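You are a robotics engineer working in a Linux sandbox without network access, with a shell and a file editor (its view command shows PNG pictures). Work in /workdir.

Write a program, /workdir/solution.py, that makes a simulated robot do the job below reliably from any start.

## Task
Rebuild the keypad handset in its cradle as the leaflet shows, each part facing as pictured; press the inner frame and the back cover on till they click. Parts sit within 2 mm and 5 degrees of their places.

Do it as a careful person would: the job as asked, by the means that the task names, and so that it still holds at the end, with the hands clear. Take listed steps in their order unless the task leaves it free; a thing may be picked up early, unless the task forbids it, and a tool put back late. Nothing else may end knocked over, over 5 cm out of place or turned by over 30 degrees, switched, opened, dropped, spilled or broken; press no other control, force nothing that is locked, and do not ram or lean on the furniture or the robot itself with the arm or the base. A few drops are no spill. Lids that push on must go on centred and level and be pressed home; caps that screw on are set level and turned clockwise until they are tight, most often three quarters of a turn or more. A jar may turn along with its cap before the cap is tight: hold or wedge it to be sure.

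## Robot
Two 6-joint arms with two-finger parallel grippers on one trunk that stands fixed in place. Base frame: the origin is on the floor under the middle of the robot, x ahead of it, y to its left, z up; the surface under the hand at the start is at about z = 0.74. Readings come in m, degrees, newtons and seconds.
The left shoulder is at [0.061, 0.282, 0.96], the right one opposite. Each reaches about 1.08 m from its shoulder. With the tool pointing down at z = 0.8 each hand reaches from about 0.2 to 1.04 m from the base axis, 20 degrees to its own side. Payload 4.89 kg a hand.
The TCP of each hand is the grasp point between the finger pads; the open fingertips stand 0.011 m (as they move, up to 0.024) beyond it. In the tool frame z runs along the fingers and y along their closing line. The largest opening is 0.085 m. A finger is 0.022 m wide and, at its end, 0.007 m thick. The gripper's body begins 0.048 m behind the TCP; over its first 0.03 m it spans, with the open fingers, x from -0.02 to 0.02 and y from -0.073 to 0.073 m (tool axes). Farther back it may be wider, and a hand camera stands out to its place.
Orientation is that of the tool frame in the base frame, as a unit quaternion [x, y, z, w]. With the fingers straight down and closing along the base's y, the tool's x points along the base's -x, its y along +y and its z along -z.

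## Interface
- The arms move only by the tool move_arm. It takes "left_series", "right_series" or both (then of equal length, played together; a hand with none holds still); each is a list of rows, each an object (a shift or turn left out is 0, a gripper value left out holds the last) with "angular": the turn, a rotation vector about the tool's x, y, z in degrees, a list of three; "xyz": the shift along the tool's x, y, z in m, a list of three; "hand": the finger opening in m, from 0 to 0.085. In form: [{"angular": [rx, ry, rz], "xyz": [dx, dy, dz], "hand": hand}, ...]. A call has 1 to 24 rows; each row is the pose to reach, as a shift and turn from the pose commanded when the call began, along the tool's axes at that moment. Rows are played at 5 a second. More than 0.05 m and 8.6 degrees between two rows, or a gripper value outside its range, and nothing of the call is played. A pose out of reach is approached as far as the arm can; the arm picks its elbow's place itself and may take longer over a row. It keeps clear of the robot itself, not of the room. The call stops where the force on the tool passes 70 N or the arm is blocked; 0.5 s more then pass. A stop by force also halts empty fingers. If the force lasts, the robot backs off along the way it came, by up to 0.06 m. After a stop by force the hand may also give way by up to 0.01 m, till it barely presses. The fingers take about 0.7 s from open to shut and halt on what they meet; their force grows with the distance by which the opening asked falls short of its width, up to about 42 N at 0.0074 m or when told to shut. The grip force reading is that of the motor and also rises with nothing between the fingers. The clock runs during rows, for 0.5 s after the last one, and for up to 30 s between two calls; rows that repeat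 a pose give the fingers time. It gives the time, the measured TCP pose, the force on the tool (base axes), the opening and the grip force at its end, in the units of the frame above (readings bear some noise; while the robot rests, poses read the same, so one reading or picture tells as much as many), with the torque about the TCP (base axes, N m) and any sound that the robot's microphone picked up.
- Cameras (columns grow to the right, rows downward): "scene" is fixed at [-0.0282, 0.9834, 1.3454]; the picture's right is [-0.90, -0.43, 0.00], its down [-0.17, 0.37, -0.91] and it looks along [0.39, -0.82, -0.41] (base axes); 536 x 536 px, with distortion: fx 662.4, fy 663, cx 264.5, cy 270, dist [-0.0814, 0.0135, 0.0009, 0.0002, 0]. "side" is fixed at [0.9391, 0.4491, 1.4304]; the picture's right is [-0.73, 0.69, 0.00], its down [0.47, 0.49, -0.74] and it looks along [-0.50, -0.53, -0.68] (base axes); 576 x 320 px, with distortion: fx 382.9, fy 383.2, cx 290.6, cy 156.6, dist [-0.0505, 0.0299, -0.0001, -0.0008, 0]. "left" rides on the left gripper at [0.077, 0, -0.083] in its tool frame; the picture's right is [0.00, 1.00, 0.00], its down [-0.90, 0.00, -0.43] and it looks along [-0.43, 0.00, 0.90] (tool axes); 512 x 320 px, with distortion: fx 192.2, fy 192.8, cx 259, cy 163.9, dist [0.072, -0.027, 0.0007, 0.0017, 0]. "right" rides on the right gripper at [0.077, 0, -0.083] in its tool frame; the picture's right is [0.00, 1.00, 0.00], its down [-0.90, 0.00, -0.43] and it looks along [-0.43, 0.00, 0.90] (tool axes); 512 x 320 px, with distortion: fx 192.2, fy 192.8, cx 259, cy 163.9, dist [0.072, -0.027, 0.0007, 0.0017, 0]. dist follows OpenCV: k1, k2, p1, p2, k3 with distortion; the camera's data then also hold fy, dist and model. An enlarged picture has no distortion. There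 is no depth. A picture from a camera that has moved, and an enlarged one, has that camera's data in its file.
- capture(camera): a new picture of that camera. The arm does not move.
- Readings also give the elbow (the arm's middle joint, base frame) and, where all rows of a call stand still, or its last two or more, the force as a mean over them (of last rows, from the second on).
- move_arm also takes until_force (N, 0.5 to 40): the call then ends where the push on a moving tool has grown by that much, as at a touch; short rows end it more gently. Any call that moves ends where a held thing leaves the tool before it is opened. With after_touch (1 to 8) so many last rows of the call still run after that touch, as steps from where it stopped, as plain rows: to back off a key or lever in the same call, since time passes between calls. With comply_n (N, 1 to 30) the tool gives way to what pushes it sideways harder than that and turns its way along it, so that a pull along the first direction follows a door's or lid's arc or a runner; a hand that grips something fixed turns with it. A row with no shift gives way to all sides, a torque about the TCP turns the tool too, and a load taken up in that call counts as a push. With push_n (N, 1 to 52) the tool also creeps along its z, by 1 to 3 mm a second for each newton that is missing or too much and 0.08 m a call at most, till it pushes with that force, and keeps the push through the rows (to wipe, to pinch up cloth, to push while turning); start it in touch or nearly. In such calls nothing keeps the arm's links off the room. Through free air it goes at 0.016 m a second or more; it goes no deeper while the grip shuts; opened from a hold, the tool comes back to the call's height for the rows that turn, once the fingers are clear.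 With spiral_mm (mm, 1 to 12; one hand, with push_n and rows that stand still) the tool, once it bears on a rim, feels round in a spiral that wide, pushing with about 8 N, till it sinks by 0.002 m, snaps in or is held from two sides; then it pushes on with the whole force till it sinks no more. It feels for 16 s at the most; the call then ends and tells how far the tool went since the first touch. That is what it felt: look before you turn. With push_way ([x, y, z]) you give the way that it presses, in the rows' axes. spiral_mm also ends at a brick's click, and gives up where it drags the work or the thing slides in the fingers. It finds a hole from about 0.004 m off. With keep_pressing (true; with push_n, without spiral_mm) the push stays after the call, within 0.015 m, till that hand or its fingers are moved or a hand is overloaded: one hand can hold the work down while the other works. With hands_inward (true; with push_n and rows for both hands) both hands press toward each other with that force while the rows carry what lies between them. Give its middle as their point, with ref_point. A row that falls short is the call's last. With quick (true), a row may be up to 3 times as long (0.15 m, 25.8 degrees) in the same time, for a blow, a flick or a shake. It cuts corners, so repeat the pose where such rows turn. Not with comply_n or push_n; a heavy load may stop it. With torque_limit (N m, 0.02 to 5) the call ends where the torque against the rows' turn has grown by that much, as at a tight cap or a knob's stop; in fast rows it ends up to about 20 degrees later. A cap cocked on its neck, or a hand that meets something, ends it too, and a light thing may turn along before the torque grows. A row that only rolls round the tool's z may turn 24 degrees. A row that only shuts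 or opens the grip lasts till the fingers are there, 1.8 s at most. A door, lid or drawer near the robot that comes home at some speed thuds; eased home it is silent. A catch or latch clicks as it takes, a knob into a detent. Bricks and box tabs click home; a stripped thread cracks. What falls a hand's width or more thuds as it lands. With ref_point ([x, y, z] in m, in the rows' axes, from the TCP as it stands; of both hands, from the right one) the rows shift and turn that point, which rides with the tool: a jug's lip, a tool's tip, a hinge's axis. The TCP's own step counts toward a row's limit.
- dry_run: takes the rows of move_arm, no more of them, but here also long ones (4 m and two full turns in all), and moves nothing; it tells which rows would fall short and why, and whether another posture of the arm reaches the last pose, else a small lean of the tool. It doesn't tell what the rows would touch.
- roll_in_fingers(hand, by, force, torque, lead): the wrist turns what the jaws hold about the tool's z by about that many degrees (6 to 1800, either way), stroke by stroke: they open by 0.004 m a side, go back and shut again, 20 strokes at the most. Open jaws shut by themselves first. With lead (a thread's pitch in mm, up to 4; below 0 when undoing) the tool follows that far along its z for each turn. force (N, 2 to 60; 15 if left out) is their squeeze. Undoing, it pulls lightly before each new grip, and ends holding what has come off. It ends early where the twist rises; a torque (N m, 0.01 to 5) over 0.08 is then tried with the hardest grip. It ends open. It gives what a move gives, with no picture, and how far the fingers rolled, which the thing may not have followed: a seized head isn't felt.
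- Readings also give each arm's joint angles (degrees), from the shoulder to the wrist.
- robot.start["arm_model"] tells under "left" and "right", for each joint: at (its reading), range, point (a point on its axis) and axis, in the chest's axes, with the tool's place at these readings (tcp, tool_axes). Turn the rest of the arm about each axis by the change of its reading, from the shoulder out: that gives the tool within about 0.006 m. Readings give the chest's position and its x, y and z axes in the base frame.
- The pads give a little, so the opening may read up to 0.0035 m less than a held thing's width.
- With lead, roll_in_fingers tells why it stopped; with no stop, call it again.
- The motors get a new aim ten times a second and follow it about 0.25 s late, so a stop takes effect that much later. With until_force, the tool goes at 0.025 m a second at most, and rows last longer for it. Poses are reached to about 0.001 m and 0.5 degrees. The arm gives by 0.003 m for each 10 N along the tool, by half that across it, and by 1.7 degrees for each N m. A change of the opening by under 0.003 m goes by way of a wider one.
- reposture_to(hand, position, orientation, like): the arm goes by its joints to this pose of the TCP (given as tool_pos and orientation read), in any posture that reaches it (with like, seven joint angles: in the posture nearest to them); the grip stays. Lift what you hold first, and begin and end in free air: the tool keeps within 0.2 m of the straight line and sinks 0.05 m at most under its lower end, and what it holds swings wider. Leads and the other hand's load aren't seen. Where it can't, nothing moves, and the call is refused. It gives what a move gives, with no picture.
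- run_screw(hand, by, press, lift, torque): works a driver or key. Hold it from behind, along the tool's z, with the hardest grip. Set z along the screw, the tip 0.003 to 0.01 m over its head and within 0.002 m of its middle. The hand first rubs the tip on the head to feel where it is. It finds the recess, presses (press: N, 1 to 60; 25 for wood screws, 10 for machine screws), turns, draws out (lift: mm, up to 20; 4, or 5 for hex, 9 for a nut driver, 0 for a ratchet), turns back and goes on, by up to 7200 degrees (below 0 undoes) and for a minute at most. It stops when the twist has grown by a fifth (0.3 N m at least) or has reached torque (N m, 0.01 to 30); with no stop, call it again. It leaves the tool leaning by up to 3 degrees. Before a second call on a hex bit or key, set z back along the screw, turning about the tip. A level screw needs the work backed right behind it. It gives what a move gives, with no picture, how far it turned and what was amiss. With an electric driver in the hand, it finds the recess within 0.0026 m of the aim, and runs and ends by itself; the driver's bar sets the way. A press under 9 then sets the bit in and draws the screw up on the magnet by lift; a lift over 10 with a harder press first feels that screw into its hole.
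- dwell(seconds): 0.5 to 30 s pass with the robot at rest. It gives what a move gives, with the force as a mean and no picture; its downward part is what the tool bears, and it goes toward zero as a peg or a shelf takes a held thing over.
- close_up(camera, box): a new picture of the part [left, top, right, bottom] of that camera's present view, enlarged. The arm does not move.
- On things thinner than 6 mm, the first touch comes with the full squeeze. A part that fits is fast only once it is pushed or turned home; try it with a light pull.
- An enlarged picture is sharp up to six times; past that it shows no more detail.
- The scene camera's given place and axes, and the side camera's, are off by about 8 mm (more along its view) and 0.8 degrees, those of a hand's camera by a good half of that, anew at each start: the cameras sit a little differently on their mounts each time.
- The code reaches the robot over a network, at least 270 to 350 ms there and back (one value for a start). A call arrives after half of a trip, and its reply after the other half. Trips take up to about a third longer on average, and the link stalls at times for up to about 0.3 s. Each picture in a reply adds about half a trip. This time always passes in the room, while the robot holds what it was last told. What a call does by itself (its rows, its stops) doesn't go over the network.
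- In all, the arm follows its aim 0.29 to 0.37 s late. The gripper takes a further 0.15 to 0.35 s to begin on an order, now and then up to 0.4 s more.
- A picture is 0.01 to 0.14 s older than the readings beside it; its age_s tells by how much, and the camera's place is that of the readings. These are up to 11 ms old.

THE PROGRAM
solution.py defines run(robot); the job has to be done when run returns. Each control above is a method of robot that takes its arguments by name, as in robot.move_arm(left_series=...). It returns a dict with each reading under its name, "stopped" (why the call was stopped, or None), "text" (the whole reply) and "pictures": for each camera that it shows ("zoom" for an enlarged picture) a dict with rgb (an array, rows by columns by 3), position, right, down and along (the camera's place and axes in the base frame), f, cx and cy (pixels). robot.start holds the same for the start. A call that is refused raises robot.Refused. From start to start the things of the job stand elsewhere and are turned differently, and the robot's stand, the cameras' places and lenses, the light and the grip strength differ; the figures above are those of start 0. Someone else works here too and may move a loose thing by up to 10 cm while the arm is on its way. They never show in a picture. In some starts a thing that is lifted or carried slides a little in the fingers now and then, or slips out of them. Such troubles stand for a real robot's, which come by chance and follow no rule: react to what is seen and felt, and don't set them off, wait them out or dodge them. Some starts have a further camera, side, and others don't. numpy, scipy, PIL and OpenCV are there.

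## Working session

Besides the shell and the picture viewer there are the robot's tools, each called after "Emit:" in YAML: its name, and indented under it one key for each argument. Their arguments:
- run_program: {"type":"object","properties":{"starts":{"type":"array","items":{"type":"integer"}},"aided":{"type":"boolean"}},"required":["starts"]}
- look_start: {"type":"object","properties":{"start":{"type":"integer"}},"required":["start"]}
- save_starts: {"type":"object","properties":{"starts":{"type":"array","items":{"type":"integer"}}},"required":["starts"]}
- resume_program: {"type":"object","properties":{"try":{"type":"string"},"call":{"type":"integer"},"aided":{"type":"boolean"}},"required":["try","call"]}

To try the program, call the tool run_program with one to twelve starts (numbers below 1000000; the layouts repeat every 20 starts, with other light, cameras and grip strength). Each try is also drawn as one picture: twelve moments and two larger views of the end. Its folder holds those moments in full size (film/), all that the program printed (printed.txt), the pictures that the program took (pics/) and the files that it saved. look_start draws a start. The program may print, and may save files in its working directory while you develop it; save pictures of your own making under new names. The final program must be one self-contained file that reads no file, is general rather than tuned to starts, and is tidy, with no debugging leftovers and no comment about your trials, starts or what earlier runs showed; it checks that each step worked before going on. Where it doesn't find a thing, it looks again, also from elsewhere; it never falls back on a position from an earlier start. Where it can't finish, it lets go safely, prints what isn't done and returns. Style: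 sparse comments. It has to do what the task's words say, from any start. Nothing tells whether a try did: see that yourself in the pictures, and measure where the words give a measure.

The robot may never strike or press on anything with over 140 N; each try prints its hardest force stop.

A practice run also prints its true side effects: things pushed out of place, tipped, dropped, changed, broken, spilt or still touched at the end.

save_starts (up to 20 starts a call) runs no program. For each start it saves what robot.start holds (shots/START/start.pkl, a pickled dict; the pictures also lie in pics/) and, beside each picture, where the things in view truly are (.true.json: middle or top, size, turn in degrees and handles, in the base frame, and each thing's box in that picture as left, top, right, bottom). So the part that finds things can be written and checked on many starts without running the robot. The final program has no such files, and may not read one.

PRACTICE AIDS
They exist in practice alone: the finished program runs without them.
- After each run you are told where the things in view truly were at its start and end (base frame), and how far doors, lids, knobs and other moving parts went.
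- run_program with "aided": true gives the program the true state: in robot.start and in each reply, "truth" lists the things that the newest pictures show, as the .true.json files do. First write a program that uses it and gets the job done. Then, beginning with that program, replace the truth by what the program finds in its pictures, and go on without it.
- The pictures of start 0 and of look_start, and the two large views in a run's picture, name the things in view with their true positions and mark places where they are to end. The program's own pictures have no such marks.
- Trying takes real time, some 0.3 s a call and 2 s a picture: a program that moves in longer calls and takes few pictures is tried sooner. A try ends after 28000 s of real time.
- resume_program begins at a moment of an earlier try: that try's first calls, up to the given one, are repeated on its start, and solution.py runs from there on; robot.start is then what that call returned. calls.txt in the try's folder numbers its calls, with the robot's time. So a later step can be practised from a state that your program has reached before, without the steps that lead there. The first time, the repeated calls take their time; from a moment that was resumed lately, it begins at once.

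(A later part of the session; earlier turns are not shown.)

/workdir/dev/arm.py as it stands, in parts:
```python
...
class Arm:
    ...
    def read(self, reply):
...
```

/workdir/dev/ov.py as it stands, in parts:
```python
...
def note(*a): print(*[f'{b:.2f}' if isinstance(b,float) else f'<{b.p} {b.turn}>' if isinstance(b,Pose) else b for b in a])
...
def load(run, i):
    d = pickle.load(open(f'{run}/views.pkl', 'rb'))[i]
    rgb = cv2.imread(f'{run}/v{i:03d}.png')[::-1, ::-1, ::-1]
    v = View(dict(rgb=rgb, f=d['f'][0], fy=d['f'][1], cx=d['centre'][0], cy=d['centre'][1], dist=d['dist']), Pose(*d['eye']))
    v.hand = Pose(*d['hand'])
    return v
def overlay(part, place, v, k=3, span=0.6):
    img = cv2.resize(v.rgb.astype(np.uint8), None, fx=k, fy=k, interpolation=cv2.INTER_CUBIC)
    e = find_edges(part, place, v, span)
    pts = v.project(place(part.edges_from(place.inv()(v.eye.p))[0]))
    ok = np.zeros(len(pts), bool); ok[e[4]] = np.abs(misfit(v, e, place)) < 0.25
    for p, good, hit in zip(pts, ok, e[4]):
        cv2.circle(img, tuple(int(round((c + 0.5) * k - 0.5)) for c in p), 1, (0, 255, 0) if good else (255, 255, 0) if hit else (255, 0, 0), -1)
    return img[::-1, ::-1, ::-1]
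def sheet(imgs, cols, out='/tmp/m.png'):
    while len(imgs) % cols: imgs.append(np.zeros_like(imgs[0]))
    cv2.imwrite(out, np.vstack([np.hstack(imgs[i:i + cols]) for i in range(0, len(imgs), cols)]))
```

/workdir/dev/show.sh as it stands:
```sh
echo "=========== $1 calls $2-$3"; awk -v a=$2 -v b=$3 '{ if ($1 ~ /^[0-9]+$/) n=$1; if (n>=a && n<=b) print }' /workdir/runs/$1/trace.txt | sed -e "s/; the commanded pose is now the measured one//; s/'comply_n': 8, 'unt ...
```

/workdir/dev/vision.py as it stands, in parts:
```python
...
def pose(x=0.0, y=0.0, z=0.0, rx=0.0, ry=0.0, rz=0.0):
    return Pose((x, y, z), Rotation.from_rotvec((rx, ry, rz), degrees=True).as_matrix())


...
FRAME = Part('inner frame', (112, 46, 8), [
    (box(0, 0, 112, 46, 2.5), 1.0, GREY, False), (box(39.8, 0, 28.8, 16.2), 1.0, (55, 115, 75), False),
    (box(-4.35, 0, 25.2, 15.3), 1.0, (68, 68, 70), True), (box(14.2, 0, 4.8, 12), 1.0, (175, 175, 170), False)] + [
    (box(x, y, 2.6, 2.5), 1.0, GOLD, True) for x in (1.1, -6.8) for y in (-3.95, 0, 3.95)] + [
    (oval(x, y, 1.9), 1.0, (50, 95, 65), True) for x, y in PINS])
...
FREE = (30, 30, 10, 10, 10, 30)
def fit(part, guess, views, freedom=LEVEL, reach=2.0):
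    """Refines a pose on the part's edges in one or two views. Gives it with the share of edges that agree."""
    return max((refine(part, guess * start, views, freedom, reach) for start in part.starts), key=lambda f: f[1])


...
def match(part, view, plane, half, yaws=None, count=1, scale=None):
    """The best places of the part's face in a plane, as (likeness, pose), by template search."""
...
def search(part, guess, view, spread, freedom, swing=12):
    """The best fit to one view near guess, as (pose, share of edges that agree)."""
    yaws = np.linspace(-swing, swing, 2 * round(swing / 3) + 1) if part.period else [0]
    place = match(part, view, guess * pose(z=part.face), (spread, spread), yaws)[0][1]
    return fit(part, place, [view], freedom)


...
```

```bash
cd /workdir; grep -n -A48 "def seat\|def bed\|def nudge\|def feel" dev/job_v3.py | head -90; awk '/---- SIM card/{f=1} f' runs/020_start17/log.txt | head -24 | cut -c1-200; sh dev/show.sh 020_start17 362 380 | grep -v "^\[" | cut -c1-200
```

```text
348:    def bed(self, step, snaps):
349-        """Looks and feels whether the part is down in its place, and nudges it there if it lies near."""
350-        arm = self.arm
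351-        for nudges in range(4):
352-            off = self.measure(step)
353-            if off is None:
354-                return False
355-            seat = self.shell * step.seat
356-            height = (seat * step.spot).p[2]
357-            spot = level(seat * off) * step.spot * pose(rz=0 if arm.sign > 0 or not step.spot.yaw else 180)
358-            spot = spot.moved(z=11 * np.sin(np.radians(off.tilt)))
359-            arm.travel(spot.moved(z=10), self.cruise, opening=0)
360-            arm.settle(spot.moved(z=3), 0.7, 1, tries=2)
361-            arm.touch(2.5, height - 2)
362-            rise = arm.at.p[2] - height
363-            home = (np.abs(off.p[:2]).max() < (3 if step.large else 1.7) and abs(off.yaw) < 4
364-                    and off.tilt < 3 + 0.5 * nudges and -1.5 < rise < 0.6 + 0.1 * nudges + 1.3 * step.snaps)
365-            note('FEEL' if home else 'NUDGE', step.part.name, rise, arm.force)
366-            if not home:
367-                downhill = off.R[:2, 2] / max(norm(off.R[:2, 2]), 0.05)
368-                arm.wiggle(seat.R[:2, :2] @ (0.7 * downhill - off.p[:2]), -off.yaw)
369-                note('   nudged', arm.at.p[2] - height)
370-            elif step.snaps:
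371-                home = self.press(height, snaps)
372-            arm.go(arm.at.moved(z=15), step=5, rest=0)
373-            if home:
374-                return True
375-            if not step.large:
376-                self.track([step])
377-        return False
378-
379-    def install(self, step):
380-        snaps = {arm: arm.snaps for arm in self.arms.values()}
381-        for attempt in range(6):
382-            try:
383-                self.use(step.side)
384-                if not (attempt and step.large):
385-                    self.track()
386-                self.put(step, self.pick(step, self.locate(step, 25 * (attempt % 3))))
387-            except Miss as miss:
388-                note('MISS', miss)
389-                self.let_go()
390-            if self.again(3, lambda: self.bed(step, snaps[self.arm])):
391-                return
392-        raise Trouble('it could not be brought into its place')
393-
394-    def run(self):
395-        try:
396-            self.prepare()
[342 v88 555s] ---- SIM card ((0.66 [ 477.75 -120.94  755.08] -3) (0.24 [ 407.29 -111.23  755.08] -3) (0.18 [ 375.7  -110.62  755.08] 69))
[346 v90 562s] find SIM card 4 <[ 477.74 -120.04  755.44] [ 0.66 -0.93 -0.11]> 0.99 0.84
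[348 v91 565s] before <[ 478.04 -120.03  755.08] [ 0.   -0.   -0.22]> <[0.22 0.02 0.  ] [ 0.   -0.   -0.05]> 0.90
[350 v91 569s] gripped 14.60 6.70 <[-0.16 -0.23  0.07] [0.11 0.23 0.13]>
[351 v92 569s] load <[0.33 0.17 0.  ] [ 0.   -0.   -0.15]> 0.58 14.60
[355 v93 575s] in hand [-0.04  0.06  0.05] 0.98 0.98 14.60
[357 v93 579s] DROP <[-0.06 -0.17  6.76] [0.23 0.17 0.37]> [458.91  50.15 776.24] [0.4 0.4 0.2] None
[358 v93 581s] down <[-0.06 -0.17  6.66] [0.23 0.17 0.37]> [-0.1 -0.1  0.4] 1
[364 v95 589s] find SIM card 2 <[459.4   52.15 770.14] [ 5.52 -0.96 -0.16]> 0.99 0.76
[364 v95 589s] RESULT SIM card <[0.42 1.83 0.66] [ 5.52 -0.95  0.12]>
[369 v95 598s] NUDGE SIM card 0.95 [-1.1 -1.7  2. ]
[370 v95 603s]    nudged 0.65
[374 v96 608s] track <[-0.11  0.14  0.  ] [ 0.   -0.    0.05]> 0.56 [463.21  50.44 761.98]
[378 v98 613s] find SIM card 2 <[459.34  52.66 770.42] [ 6.04 -1.02 -0.14]> 0.98 0.76
[378 v98 613s] RESULT SIM card <[0.46 2.2  0.94] [ 6.05 -1.    0.09]>
[384 v98 624s] NUDGE SIM card 0.95 [0.2 0.6 2.7]
[385 v98 629s]    nudged 0.85
[389 v99 634s] track <[ 0.24 -0.1   0.  ] [ 0.   -0.    0.03]> 0.52 [463.46  50.34 761.98]
[393 v101 639s] find SIM card 2 <[459.51  53.15 769.94] [ 5.46 -1.26 -0.08]> 0.97 0.76
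[393 v101 639s] RESULT SIM card <[0.39 2.79 0.45] [ 5.46 -1.25  0.12]>
[399 v101 650s] NUDGE SIM card 1.05 [-0.6  0.   2.9]
[400 v101 655s]    nudged 0.75
[404 v102 660s] track <[ 0.13 -0.02  0.  ] [-0.    0.   -0.07]> 0.60 [463.58  50.32 761.98]
[408 v104 664s] find SIM card 2 <[459.36  53.23 770.56] [ 6.18 -0.83 -0.08]> 0.94 0.75
=========== 020_start17 calls 362-380
362 close_up {'right', 'box': [207, 149, 310, 213]} []
      TRUE gold loudspeaker [421.  50. 772.] (-90.0, 0)
      TRUE orange sim card [459.  52. 771.] (-90.0, 5)
363 588.6 right 4 [-45.36   0.76  -0.42] [-0.14  0.07 -0.23] 0.07 {} -> [504.   48.8 819.6] [-0.8, 0.1, -0.1] 0.0702 0.1 []
364 close_up {'right', 'box': [201, 85, 318, 158]} []
365 591.3 right 2 [44.51  3.1   5.47] [-0.16  0.1  -0.09] 0.0 {} -> [461.   54.3 815.2] [1.5, -0.4, 0.2] 0.0001 19.4 []
366 593.0 right 3 [ 1.58 -2.21  9.41] [ 0.34 -0.12  0.28] 0.0 {} -> [458.5  53.  805.4] [-0.1, -1.0, 0.1] 0.0001 19.7 []
367 594.3 right 2 [-0.87 -0.83  6.63] [0. 0. 0.] None {C} -> [459.4  51.5 798.4] [-1.6, -0.5, -0.9] 0.0001 19.8 []
368 596.3 right 5 [0. 0. 0.] [0. 0. 0.] None {'push_n': 2.5} -> [459.7  51.3 794.9] [-0.9, -1.0, 5.1] 0.0001 19.6 []
369 598.3 right 5 [0. 0. 0.] [0. 0. 0.] None {'push_n': 2.5} -> [459.9  51.3 795. ] [-1.1, -1.7, 2.0] 0.0001 19.7 []
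370 603.4 right 21 [ 0.56 -2.51  0.  ] [0.   0.   0.12] None {'push_n': 2} -> [459.2  49.2 794.7] [0.1, -1.5, 2.6] 0.0001 19.1 []
371 605.0 right 3 [ -0.06  -0.03 -15.  ] [0. 0. 0.] None {} -> [459.8  49.9 809.9] [0.2, 0.7, -0.1] 0.0001 19.1 []
372 606.3 right 1 [-0.02 -0.01 -4.08] [0. 0. 0.] None {} -> [459.1  50.5 812.8] [0.4, -0.3, -1.2] 0.0001 19.8 []
373 608.1 right 4 [-49.28   0.06 -16.09] [-0.11  0.23 -0.34] 0.07 {} -> [507.7  51.6 828.7] [0.2, -1.1, -0.5] 0.0703 0.1 []
374 close_up {'right', 'box': [111, 13, 401, 194]} []
      TRUE silver display [482.  50. 765.] (-90.0, 0)
      TRUE gold loudspeaker [421.  51. 772.] (-90.0, 0)
      TRUE orange sim card [459.  53. 771.] (-90.0, 5)
375 610.4 right 4 [48.76 -1.12  9.41] [-0.   -0.38  0.07] 0.07 {} -> [458.8  49.9 820.5] [0.7, 0.0, 0.3] 0.0703 0.1 []
376 close_up {'right', 'box': [207, 148, 309, 212]} []
377 612.7 right 4 [-45.08   0.55   0.83] [0.26 0.02 0.05] 0.07 {} -> [504.2  49.5 820.4] [-0.6, 0.0, 0.2] 0.0703 0.0 []
378 close_up {'right', 'box': [200, 84, 318, 157]} []
379 615.4 right 2 [44.82  3.22  6.25] [-0.18  0.28  0.2 ] 0.0 {} -> [459.6  52.1 814.8] [-0.6, -0.3, -0.1] 0.0 19.7 []
380 617.0 right 3 [0.25 0.56 8.64] [-0.   -0.11 -0.31] 0.0 {} -> [458.1  52.6 806.1] [0.0, 0.8, -0.3] 0.0 19.2 []
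```

```bash
cd /workdir; cat runs/020*/log.txt runs/027*/log.txt | grep -E "FEEL|HIGH|NUDGE" | sed -E 's/^\[[^]]*\] //; s/ \[.*//' | python3 -c "
import sys,collections
d=collections.defaultdict(list)
for l in sys.stdin:
    w=l.split(); d[(' '.join(w[1:-1]),'ok' if w[0]=='FEEL' else 'high')].append(float(w[-1]))
for k in sorted(d): print(k,sorted(d[k]))
"; grep -h "pressed" runs/027*/log.txt | awk '{printf "%s ", $NF}'; echo; grep -h "track" runs/027_start2[1589]/log.txt | sed -E 's/.*> //; s/ \[.*//' | tr '\n' ' '; python3 dev/digest.py 027 | grep -E "==|main bo|inner f|back co" | cut -c1-330
```

```text
('SIM card', 'high') [0.95, 0.95, 1.05, 1.05, 1.05, 1.05, 1.05, 1.05, 1.05, 1.15, 1.15, 1.15, 1.15, 1.15, 1.15, 1.15, 1.15, 1.15, 1.25, 1.25, 1.25, 1.25, 1.25, 1.35, 1.35, 1.45, 1.45, 1.6]
('SIM card', 'ok') [0.1, 0.2, 0.2, 0.2, 0.25, 0.25, 0.25, 0.25, 0.3, 0.3, 0.3, 0.35, 0.45, 0.5]
('back cover', 'high') [0.15, 0.15, 0.25, 0.25, 3.9, 3.9, 4.0, 4.0, 4.0, 4.0, 4.1, 4.1, 4.1, 4.1, 4.1, 4.1, 4.1, 4.2, 4.2, 4.2, 4.2, 4.2, 4.2, 4.2, 4.2, 4.2, 4.2, 4.2, 4.2, 4.2, 4.3, 4.3, 4.3, 4.3, 4.3, 4.4, 4.4, 4.5, 5.3, 11.05, 11.05, 11.25]
('back cover', 'ok') [-0.05, -0.0, 0.1, 0.1, 0.15, 0.15, 0.15, 0.35, 0.4, 0.5, 1.2, 1.35]
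('battery', 'high') [0.65, 0.65, 0.65, 0.65, 0.75, 0.75, 0.8]
('battery', 'ok') [0.05, 0.05, 0.05, 0.2, 0.35, 0.35, 0.35, 0.45, 0.5, 0.55, 0.6, 0.65, 0.65, 0.7]
('camera', 'high') [0.8, 0.85]
('camera', 'ok') [-0.85, -0.75, -0.7, -0.7, -0.65, -0.65, -0.6, -0.55, -0.55, -0.55, -0.5, -0.5, -0.5, -0.5, -0.5, -0.45, -0.45, -0.4, -0.3, 0.7]
('display', 'ok') [-0.2, -0.15, -0.05, -0.0, -0.0, 0.05, 0.05, 0.05, 0.05, 0.05, 0.05, 0.1, 0.1, 0.1, 0.15, 0.2, 0.2, 0.2, 0.25, 0.3, 0.3]
('earpiece', 'ok') [-0.1, 0.0, 0.05, 0.1, 0.1, 0.1, 0.15, 0.15, 0.15, 0.15, 0.2, 0.2, 0.2, 0.2, 0.25, 0.25, 0.25, 0.25, 0.3, 0.4, 0.45]
('inner frame', 'high') [3.1]
('inner frame', 'ok') [0.05, 0.1, 0.15, 0.15, 0.2, 0.2, 0.2, 0.2, 0.25, 0.25, 0.3, 0.3, 0.3, 0.3, 0.35, 0.45, 0.65, 0.7, 0.8, 0.85]
('keypad', 'high') [0.8]
('keypad', 'ok') [-0.1, -0.1, -0.05, -0.0, 0.0, 0.05, 0.05, 0.1, 0.1, 0.15, 0.15, 0.15, 0.15, 0.15, 0.2, 0.2, 0.25, 0.25, 0.3, 0.3, 0.4]
('loudspeaker', 'high') [0.65, 1.3, 1.3, 1.3, 1.4, 1.4, 1.4, 1.4, 1.5, 1.5, 1.5, 1.5, 1.5, 1.6, 1.6, 1.6, 1.6, 1.6, 1.6, 1.6, 1.6, 1.6, 1.7, 1.7, 1.7, 1.7, 1.8, 1.8, 1.8, 1.8, 1.9, 1.9, 1.9, 2.0, 2.0, 2.0, 2.1, 2.2, 2.2, 2.3, 2.35]
('loudspeaker', 'ok') [0.1, 0.1, 0.2, 0.25, 0.25, 0.3, 0.3, 0.3, 0.35, 0.35, 0.4, 0.45, 0.45, 0.45, 0.45, 0.5, 0.55, 0.6]
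('main board', 'high') [2.2, 2.25, 2.35, 2.35, 2.35, 2.45, 2.45, 2.45, 2.45, 2.45, 2.55, 2.55, 2.55, 2.55, 2.55, 2.55]
('main board', 'ok') [-0.5, -0.5, -0.45, -0.45, -0.45, -0.4, -0.4, -0.35, -0.3, -0.25, -0.25, -0.25, -0.25, -0.2, -0.2, -0.2, -0.2, -0.2, -0.15, 0.1]
('vibration motor', 'high') [-0.35, -0.25, -0.15, -0.15, -0.15, 0.9, 1.1]
('vibration motor', 'ok') [-0.4, -0.4, -0.4, -0.4, -0.35, -0.35, -0.3, -0.3, -0.25, -0.2, -0.2, -0.15, -0.15, -0.15, -0.15, -0.1, -0.1, -0.05, -0.05, -0.0]
0.05 0.60 0.10 0.10 0.30 0.20 0.40 0.30 0.20 0.40 0.35 0.25 
1.00 1.00 0.98 0.96 0.95 0.85 0.93 0.95 0.93 0.91 0.82 0.66 0.69 0.71 0.77 0.68 1.00 1.00 1.00 0.97 0.76 0.68 0.93 0.88 0.86 0.83 0.85 0.81 0.75 0.68 0.54 0.75 1.00 0.96 0.90 0.58 0.64 0.67 0.90 0.92 0.85 0.85 0.82 0.87 0.86 0.73 0.57 0.51 0.65 0.68 0.55 0.56 0.58 0.64 0.64 0.80 0.75 0.80 0.81 0.79 0.77 0.70 0.58 == 027_start20
   main bo@179: SAB(-0.6,1.9,t0,y0) wig RES(-0.2,1.6,t1,y0) FEEL-0.25
   inner f@316: SAB(0.4,-1.9,t0,y2) wig wig wig RES(-0.0,-1.2,t0,y-0) FEEL0.05
== 027_start21
   main bo@188: SLID(-0.1,-2.0,0.8) SLID(-0.0,-1.9,1.2) RES(-0.3,0.2,t0,y-0) FEEL-0.50
   back co@487: SAB(2.7,1.4,t0,y-0) SLID(0.1,0.6,3.1) wig SLID(0.1,0.9,4.7) SLID(0.2,0.9,4.8) SLID(0.3,1.6,8.0) wig SLID(0.4,1.9,9.5) SLID(0.3,2.0,9.8) SLID(0.5,2.5,12.6) wig SLID(0.6,2.9,14.6) RES(0.5,0.8,t1,y0) FEEL0.10
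== 027_start22
== 027_start23
   main bo@153: SAB(-1.5,-1.1,t0,y1) wig RES(-1.1,-1.0,t0,y1) FEEL-0.30
   back co@490: SAB(2.9,-0.4,t0,y0) wig SLID(0.1,-0.2,-1.4) SLID(0.1,-0.3,-1.6) SLID(-0.0,-0.1,-1.7) wig SLID(-0.0,-0.3,-2.6) SLID(0.1,-0.4,-2.8) SLID(-0.0,-0.2,-3.1) wig SLID(-0.1,-0.2,-3.6) RES(3.0,-0.6,t2,y-0) HIGH4.20 SHIFT RES(2.2,-0.4,t2,y-0) HIGH4.10 SHIFT RES(-0.3,-0.5,t2,y-0) HIGH4.40 look wig wig wig RES(-0.9,-0.6,t3,y
== 027_start24
   inner f@251: SAB(-1.7,-3.0,t0,y-0) wig wig wig None look look look look look look look MISS@348[it was not found] RES(-1.6,-2.6,t0,y0) HIGH3.10 SHIFT RES(-0.1,0.3,t0,y-0) FEEL0.30
== 027_start25
   main bo@182: SLID(-0.1,-2.7,-0.1) SLID(-0.1,-2.6,-0.2) RES(0.1,0.1,t0,y-0) FEEL-0.20
   back co@501: SAB(-2.2,0.6,t0,y0) SLID(-0.1,-0.1,-5.0) wig SLID(-0.1,0.0,-5.0) SLID(-0.1,0.1,-5.0) SLID(-0.2,-0.1,-10.4) wig SLID(-0.2,0.1,-10.0) SLID(-0.2,0.1,-10.1) SLID(-0.2,-0.2,-15.4) wig SLID(-0.2,-0.1,-15.6) RES(-2.7,0.8,t5,y-0) SHIFT RES(-0.2,-0.1,t0,y-0) FEEL0.40
== 027_start26
   main bo@181: SAB(3.3,-0.3,t0,y-0) wig wig SLID(-0.0,0.2,-1.1) wig SLID(-0.0,0.2,-1.1) RES(4.7,-0.2,t3,y-0) HIGH2.45 SHIFT RES(4.0,0.1,t3,y0) HIGH2.45 SHIFT RES(0.1,-0.2,t3,y0) HIGH2.55 look look wig SLID(-0.0,0.3,-2.2) RES(0.1,-0.4,t3,y-0) SHIFT RES(-0.2,-0.2,t3,y-0) HIGH2.55 SHIFT RES(0.3,-0.3,t3,y-0) HIGH2.55 look look SLID
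== 027_start27
   main bo@185: SAB(-0.5,-2.6,t0,y-2) wig wig SLID(-0.0,0.2,-1.0) SLID(-0.0,0.2,-1.1) SLID(-0.0,0.2,-1.4) wig SLID(-0.0,0.2,-1.8) RES(0.4,-2.3,t3,y-2) HIGH2.20 SHIFT RES(-0.3,0.2,t0,y0) FEEL-0.40
   inner f@364: SLID(-0.0,-3.3,-0.3) SLID(-0.1,-3.1,-0.1) RES(0.3,0.3,t0,y0) FEEL0.20
   back co@569: SAB(3.1,0.5,t0,y-0) SLID(0.0,0.3,1.7) wig SLID(0.1,0.3,1.9) SLID(0.1,0.3,1.7) SLID(0.0,0.3,2.0) wig SLID(0.1,0.6,3.0) SLID(0.1,0.5,3.0) SLID(0.1,0.6,3.8) wig SLID(0.1,0.8,4.4) RES(2.9,0.6,t2,y-0) HIGH4.20 SHIFT RES(-0.0,-0.1,t2,y0) HIGH4.20 SHIFT RES(0.1,-0.3,t2,y0) HIGH4.10 look wig wig SLID(0.1,0.2,1.6) SLID(0.
== 027_start28
   inner f@339: SAB(-1.8,2.5,t0,y-1) wig wig wig RES(-0.8,1.9,t0,y0) FEEL0.30
   back co@564: SAB(1.1,-2.7,t0,y0) wig wig wig RES(0.6,-1.9,t0,y-0) FEEL1.20
== 027_start29
   back co@476: SAB(1.0,-2.4,t0,y-2) wig wig wig RES(0.3,-2.2,t3,y-2) HIGH11.05 SHIFT RES(0.2,-0.2,t3,y-2) HIGH11.05 SHIFT RES(-0.0,-0.5,t2,y-2) HIGH11.25 look wig wig wig RES(-0.8,-0.2,t0,y0) FEEL0.15
```

```bash
cd /workdir; for d in runs/027*; do grep -h "calib view\|agree" $d/log.txt | awk '{printf "%s ", $NF}'; echo; done; grep -h -A1 "calib \[" runs/027_start22/log.txt | cut -c1-220; awk '/---- inner frame/{f=1} f' runs/027_start24/log.txt | grep -n "find\|RESULT" | head -12 | cut -c1-200; for d in runs/020*; do echo $d $(grep -h "track" $d/log.txt | sed -n '1p;$p' | sed -E 's/.*\[//'); done
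```

```text
1.00 1.00 1.00 1.00 1.00 1.00 1.00 1.00 1.00 1.00 1.00 1.00 
1.00 1.00 1.00 1.00 1.00 1.00 1.00 1.00 1.00 1.00 1.00 1.00 
1.00 1.00 1.00 0.79 0.79 1.00 agree 1.00 1.00 1.00 1.00 0.79 1.00 agree 1.00 1.00 1.00 1.00 0.79 1.00 agree agree 
1.00 1.00 1.00 1.00 1.00 1.00 1.00 1.00 1.00 1.00 1.00 1.00 
1.00 1.00 1.00 1.00 1.00 1.00 1.00 1.00 1.00 1.00 1.00 1.00 
1.00 1.00 1.00 1.00 1.00 1.00 1.00 1.00 1.00 1.00 1.00 1.00 
1.00 1.00 1.00 1.00 1.00 1.00 1.00 1.00 1.00 1.00 1.00 1.00 
1.00 1.00 1.00 1.00 1.00 1.00 1.00 1.00 1.00 1.00 1.00 1.00 
1.00 1.00 1.00 1.00 1.00 1.00 1.00 1.00 0.78 1.00 1.00 1.00 agree 1.00 1.00 1.00 1.00 1.00 1.00 
1.00 1.00 1.00 1.00 1.00 1.00 1.00 1.00 1.00 1.00 1.00 1.00 
[21 v6 45s] calib [ 11.28 -10.83  16.36  -3.59  -5.07  -0.67   6.11  -2.13  -0.07  -0.97] <[415.92 -48.45 761.93] [ 0.    0.   -1.32]> 1.24 763.93 [-0.51 -0.1  -0.18]
[21 v6 45s] MISS the views of the front shell do not agree
--
[40 v12 82s] calib [-5.33 -8.47 16.59 -2.27  1.65 -1.83  4.4  -2.35 -0.17  2.3 ] <[414.18 -48.63 761.83] [0.   0.   1.96]> 1.53 763.83 [-0.44 -0.16 -0.18]
[40 v12 82s] MISS the views of the front shell do not agree
--
[59 v18 120s] calib [-6.73 -8.5  16.95 -2.26  2.3  -1.61  4.6  -2.09 -0.27  2.32] <[414.27 -48.42 761.73] [0.   0.   1.99]> 1.54 763.73 [-0.44 -0.19 -0.16]
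[59 v18 120s] MISS the views of the front shell do not agree
2:[255 v71 426s] find inner frame 4 <[462.92 -45.28 754.92] [0.13 0.08 0.01]> 0.94 0.71
20:[304 v84 505s] find inner frame 2 <[461.7   50.37 771.52] [-1.17 -1.09  0.12]> 0.31 0.31
21:[304 v84 505s] find inner frame 13 <[461.7   50.37 771.52] [-1.17 -1.09  0.12]> 0.31 0.31
22:[304 v84 505s] RESULT inner frame None
24:[310 v87 520s] find inner frame 4 <[480.24  69.01 726.06] [-0.92  7.49 91.34]> 0.15 0.41
25:[310 v87 520s] find inner frame 26 <[480.24  69.01 726.06] [-0.92  7.49 91.34]> 0.15 0.41
26:[314 v89 530s] find inner frame 4 <[411.78  69.45 753.95] [  -9.35   -7.7  -178.81]> 0.06 0.31
27:[314 v89 530s] find inner frame 26 <[410.65  34.92 763.46] [ 20.55   9.7  176.37]> 0.09 0.31
28:[318 v91 542s] find inner frame 4 <[503.95  47.58 791.34] [ 5.78 -3.83 -0.76]> 0.12 0.41
29:[318 v91 542s] find inner frame 26 <[505.79  47.98 785.3 ] [ 13.12 -13.7    3.36]> 0.20 0.39
31:[324 v94 558s] find inner frame 4 <[463.08  36.99 755.47] [  5.11  -2.8  -91.77]> 0.11 0.44
32:[324 v94 558s] find inner frame 26 <[458.88  49.56 772.1 ] [ 21.41 -32.41  94.12]> 0.15 0.44
runs/020_start11 412.8 0.18 761.73] 412.87 -0.06 761.73]
runs/020_start12 412.67 50.06 761.88] 413.01 49.98 761.88]
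runs/020_start13 413.04 49.94 761.88] 412.64 49.66 761.88]
runs/020_start14 413.38 49.9 761.98] 413.62 50.13 761.98]
runs/020_start15 412.63 49.85 761.98] 413.21 50.21 761.98]
runs/020_start16 413.07 50.04 761.98] 413.89 49.94 761.98]
runs/020_start17 462.87 49.74 761.98] 463.45 50.51 761.98]
runs/020_start2 413.02 -50. 761.93] 413.07 -50.05 761.93]
runs/020_start6 612.89 49.89 761.98] 613.3 50.1 761.98]
runs/020_start7 412.91 50.24 762.03] 412.82 51.74 762.03]
runs/020_start8 513.1 50.06 762.03] 513.29 50.47 762.03]
runs/020_start9 512.67 -0. 761.93] 512.8 -0.78 761.93]
```

```bash
cd /workdir; cat > /tmp/q.py <<'EOF'
exec(open('/workdir/dev/ov.py').read())
run='/workdir/runs/027_start24'
vs=[load(run,i) for i in (83,84)]
seat=pose(463.3,49.9,761.9+6.5)
place=pose(461.7,47.4,771.5)
for v in vs:
    note(*fit(FRAME,place,[v],FREE))
    note(*search(FRAME,seat,v,9,FREE,24))
    note(match(FRAME,v,seat*pose(z=1),(9,9),np.linspace(-24,24,17),count=3))
p,s=fit(FRAME,place,vs[::-1],FREE); note(p,s)
sheet([overlay(FRAME,q,v,k=1) for q in (p,pose(461.7,50.37,771.52)) for v in vs],2)
EOF
python3 /tmp/q.py 2>&1 | cut -c1-200
```

```text
<[461.75  46.42 771.45] [-0.19 -0.12  0.3 ]> 0.93
<[449.51  21.34 773.61] [ -3.04   0.3  -25.59]> 0.06
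[(0.26236069202423096, <__main__.Pose object at 0x7f48b22f7e90>), (0.22929441928863525, <__main__.Pose object at 0x7f48b22f7530>), (0.19717836380004883, <__main__.Pose object at 0x7f48b22f76b0>)]
<[461.72  46.52 771.42] [ 0.27 -0.05  0.43]> 0.92
<[469.64  22.22 766.29] [ -1.2   -1.22 -25.95]> 0.06
[(0.31524890661239624, <__main__.Pose object at 0x7f48b22f7410>), (0.2564220428466797, <__main__.Pose object at 0x7f48b22f7fb0>), (0.20016366243362427, <__main__.Pose object at 0x7f48b22f7ef0>)]
<[461.72  46.48 771.47] [ 0.05 -0.04  0.39]> 0.90
```

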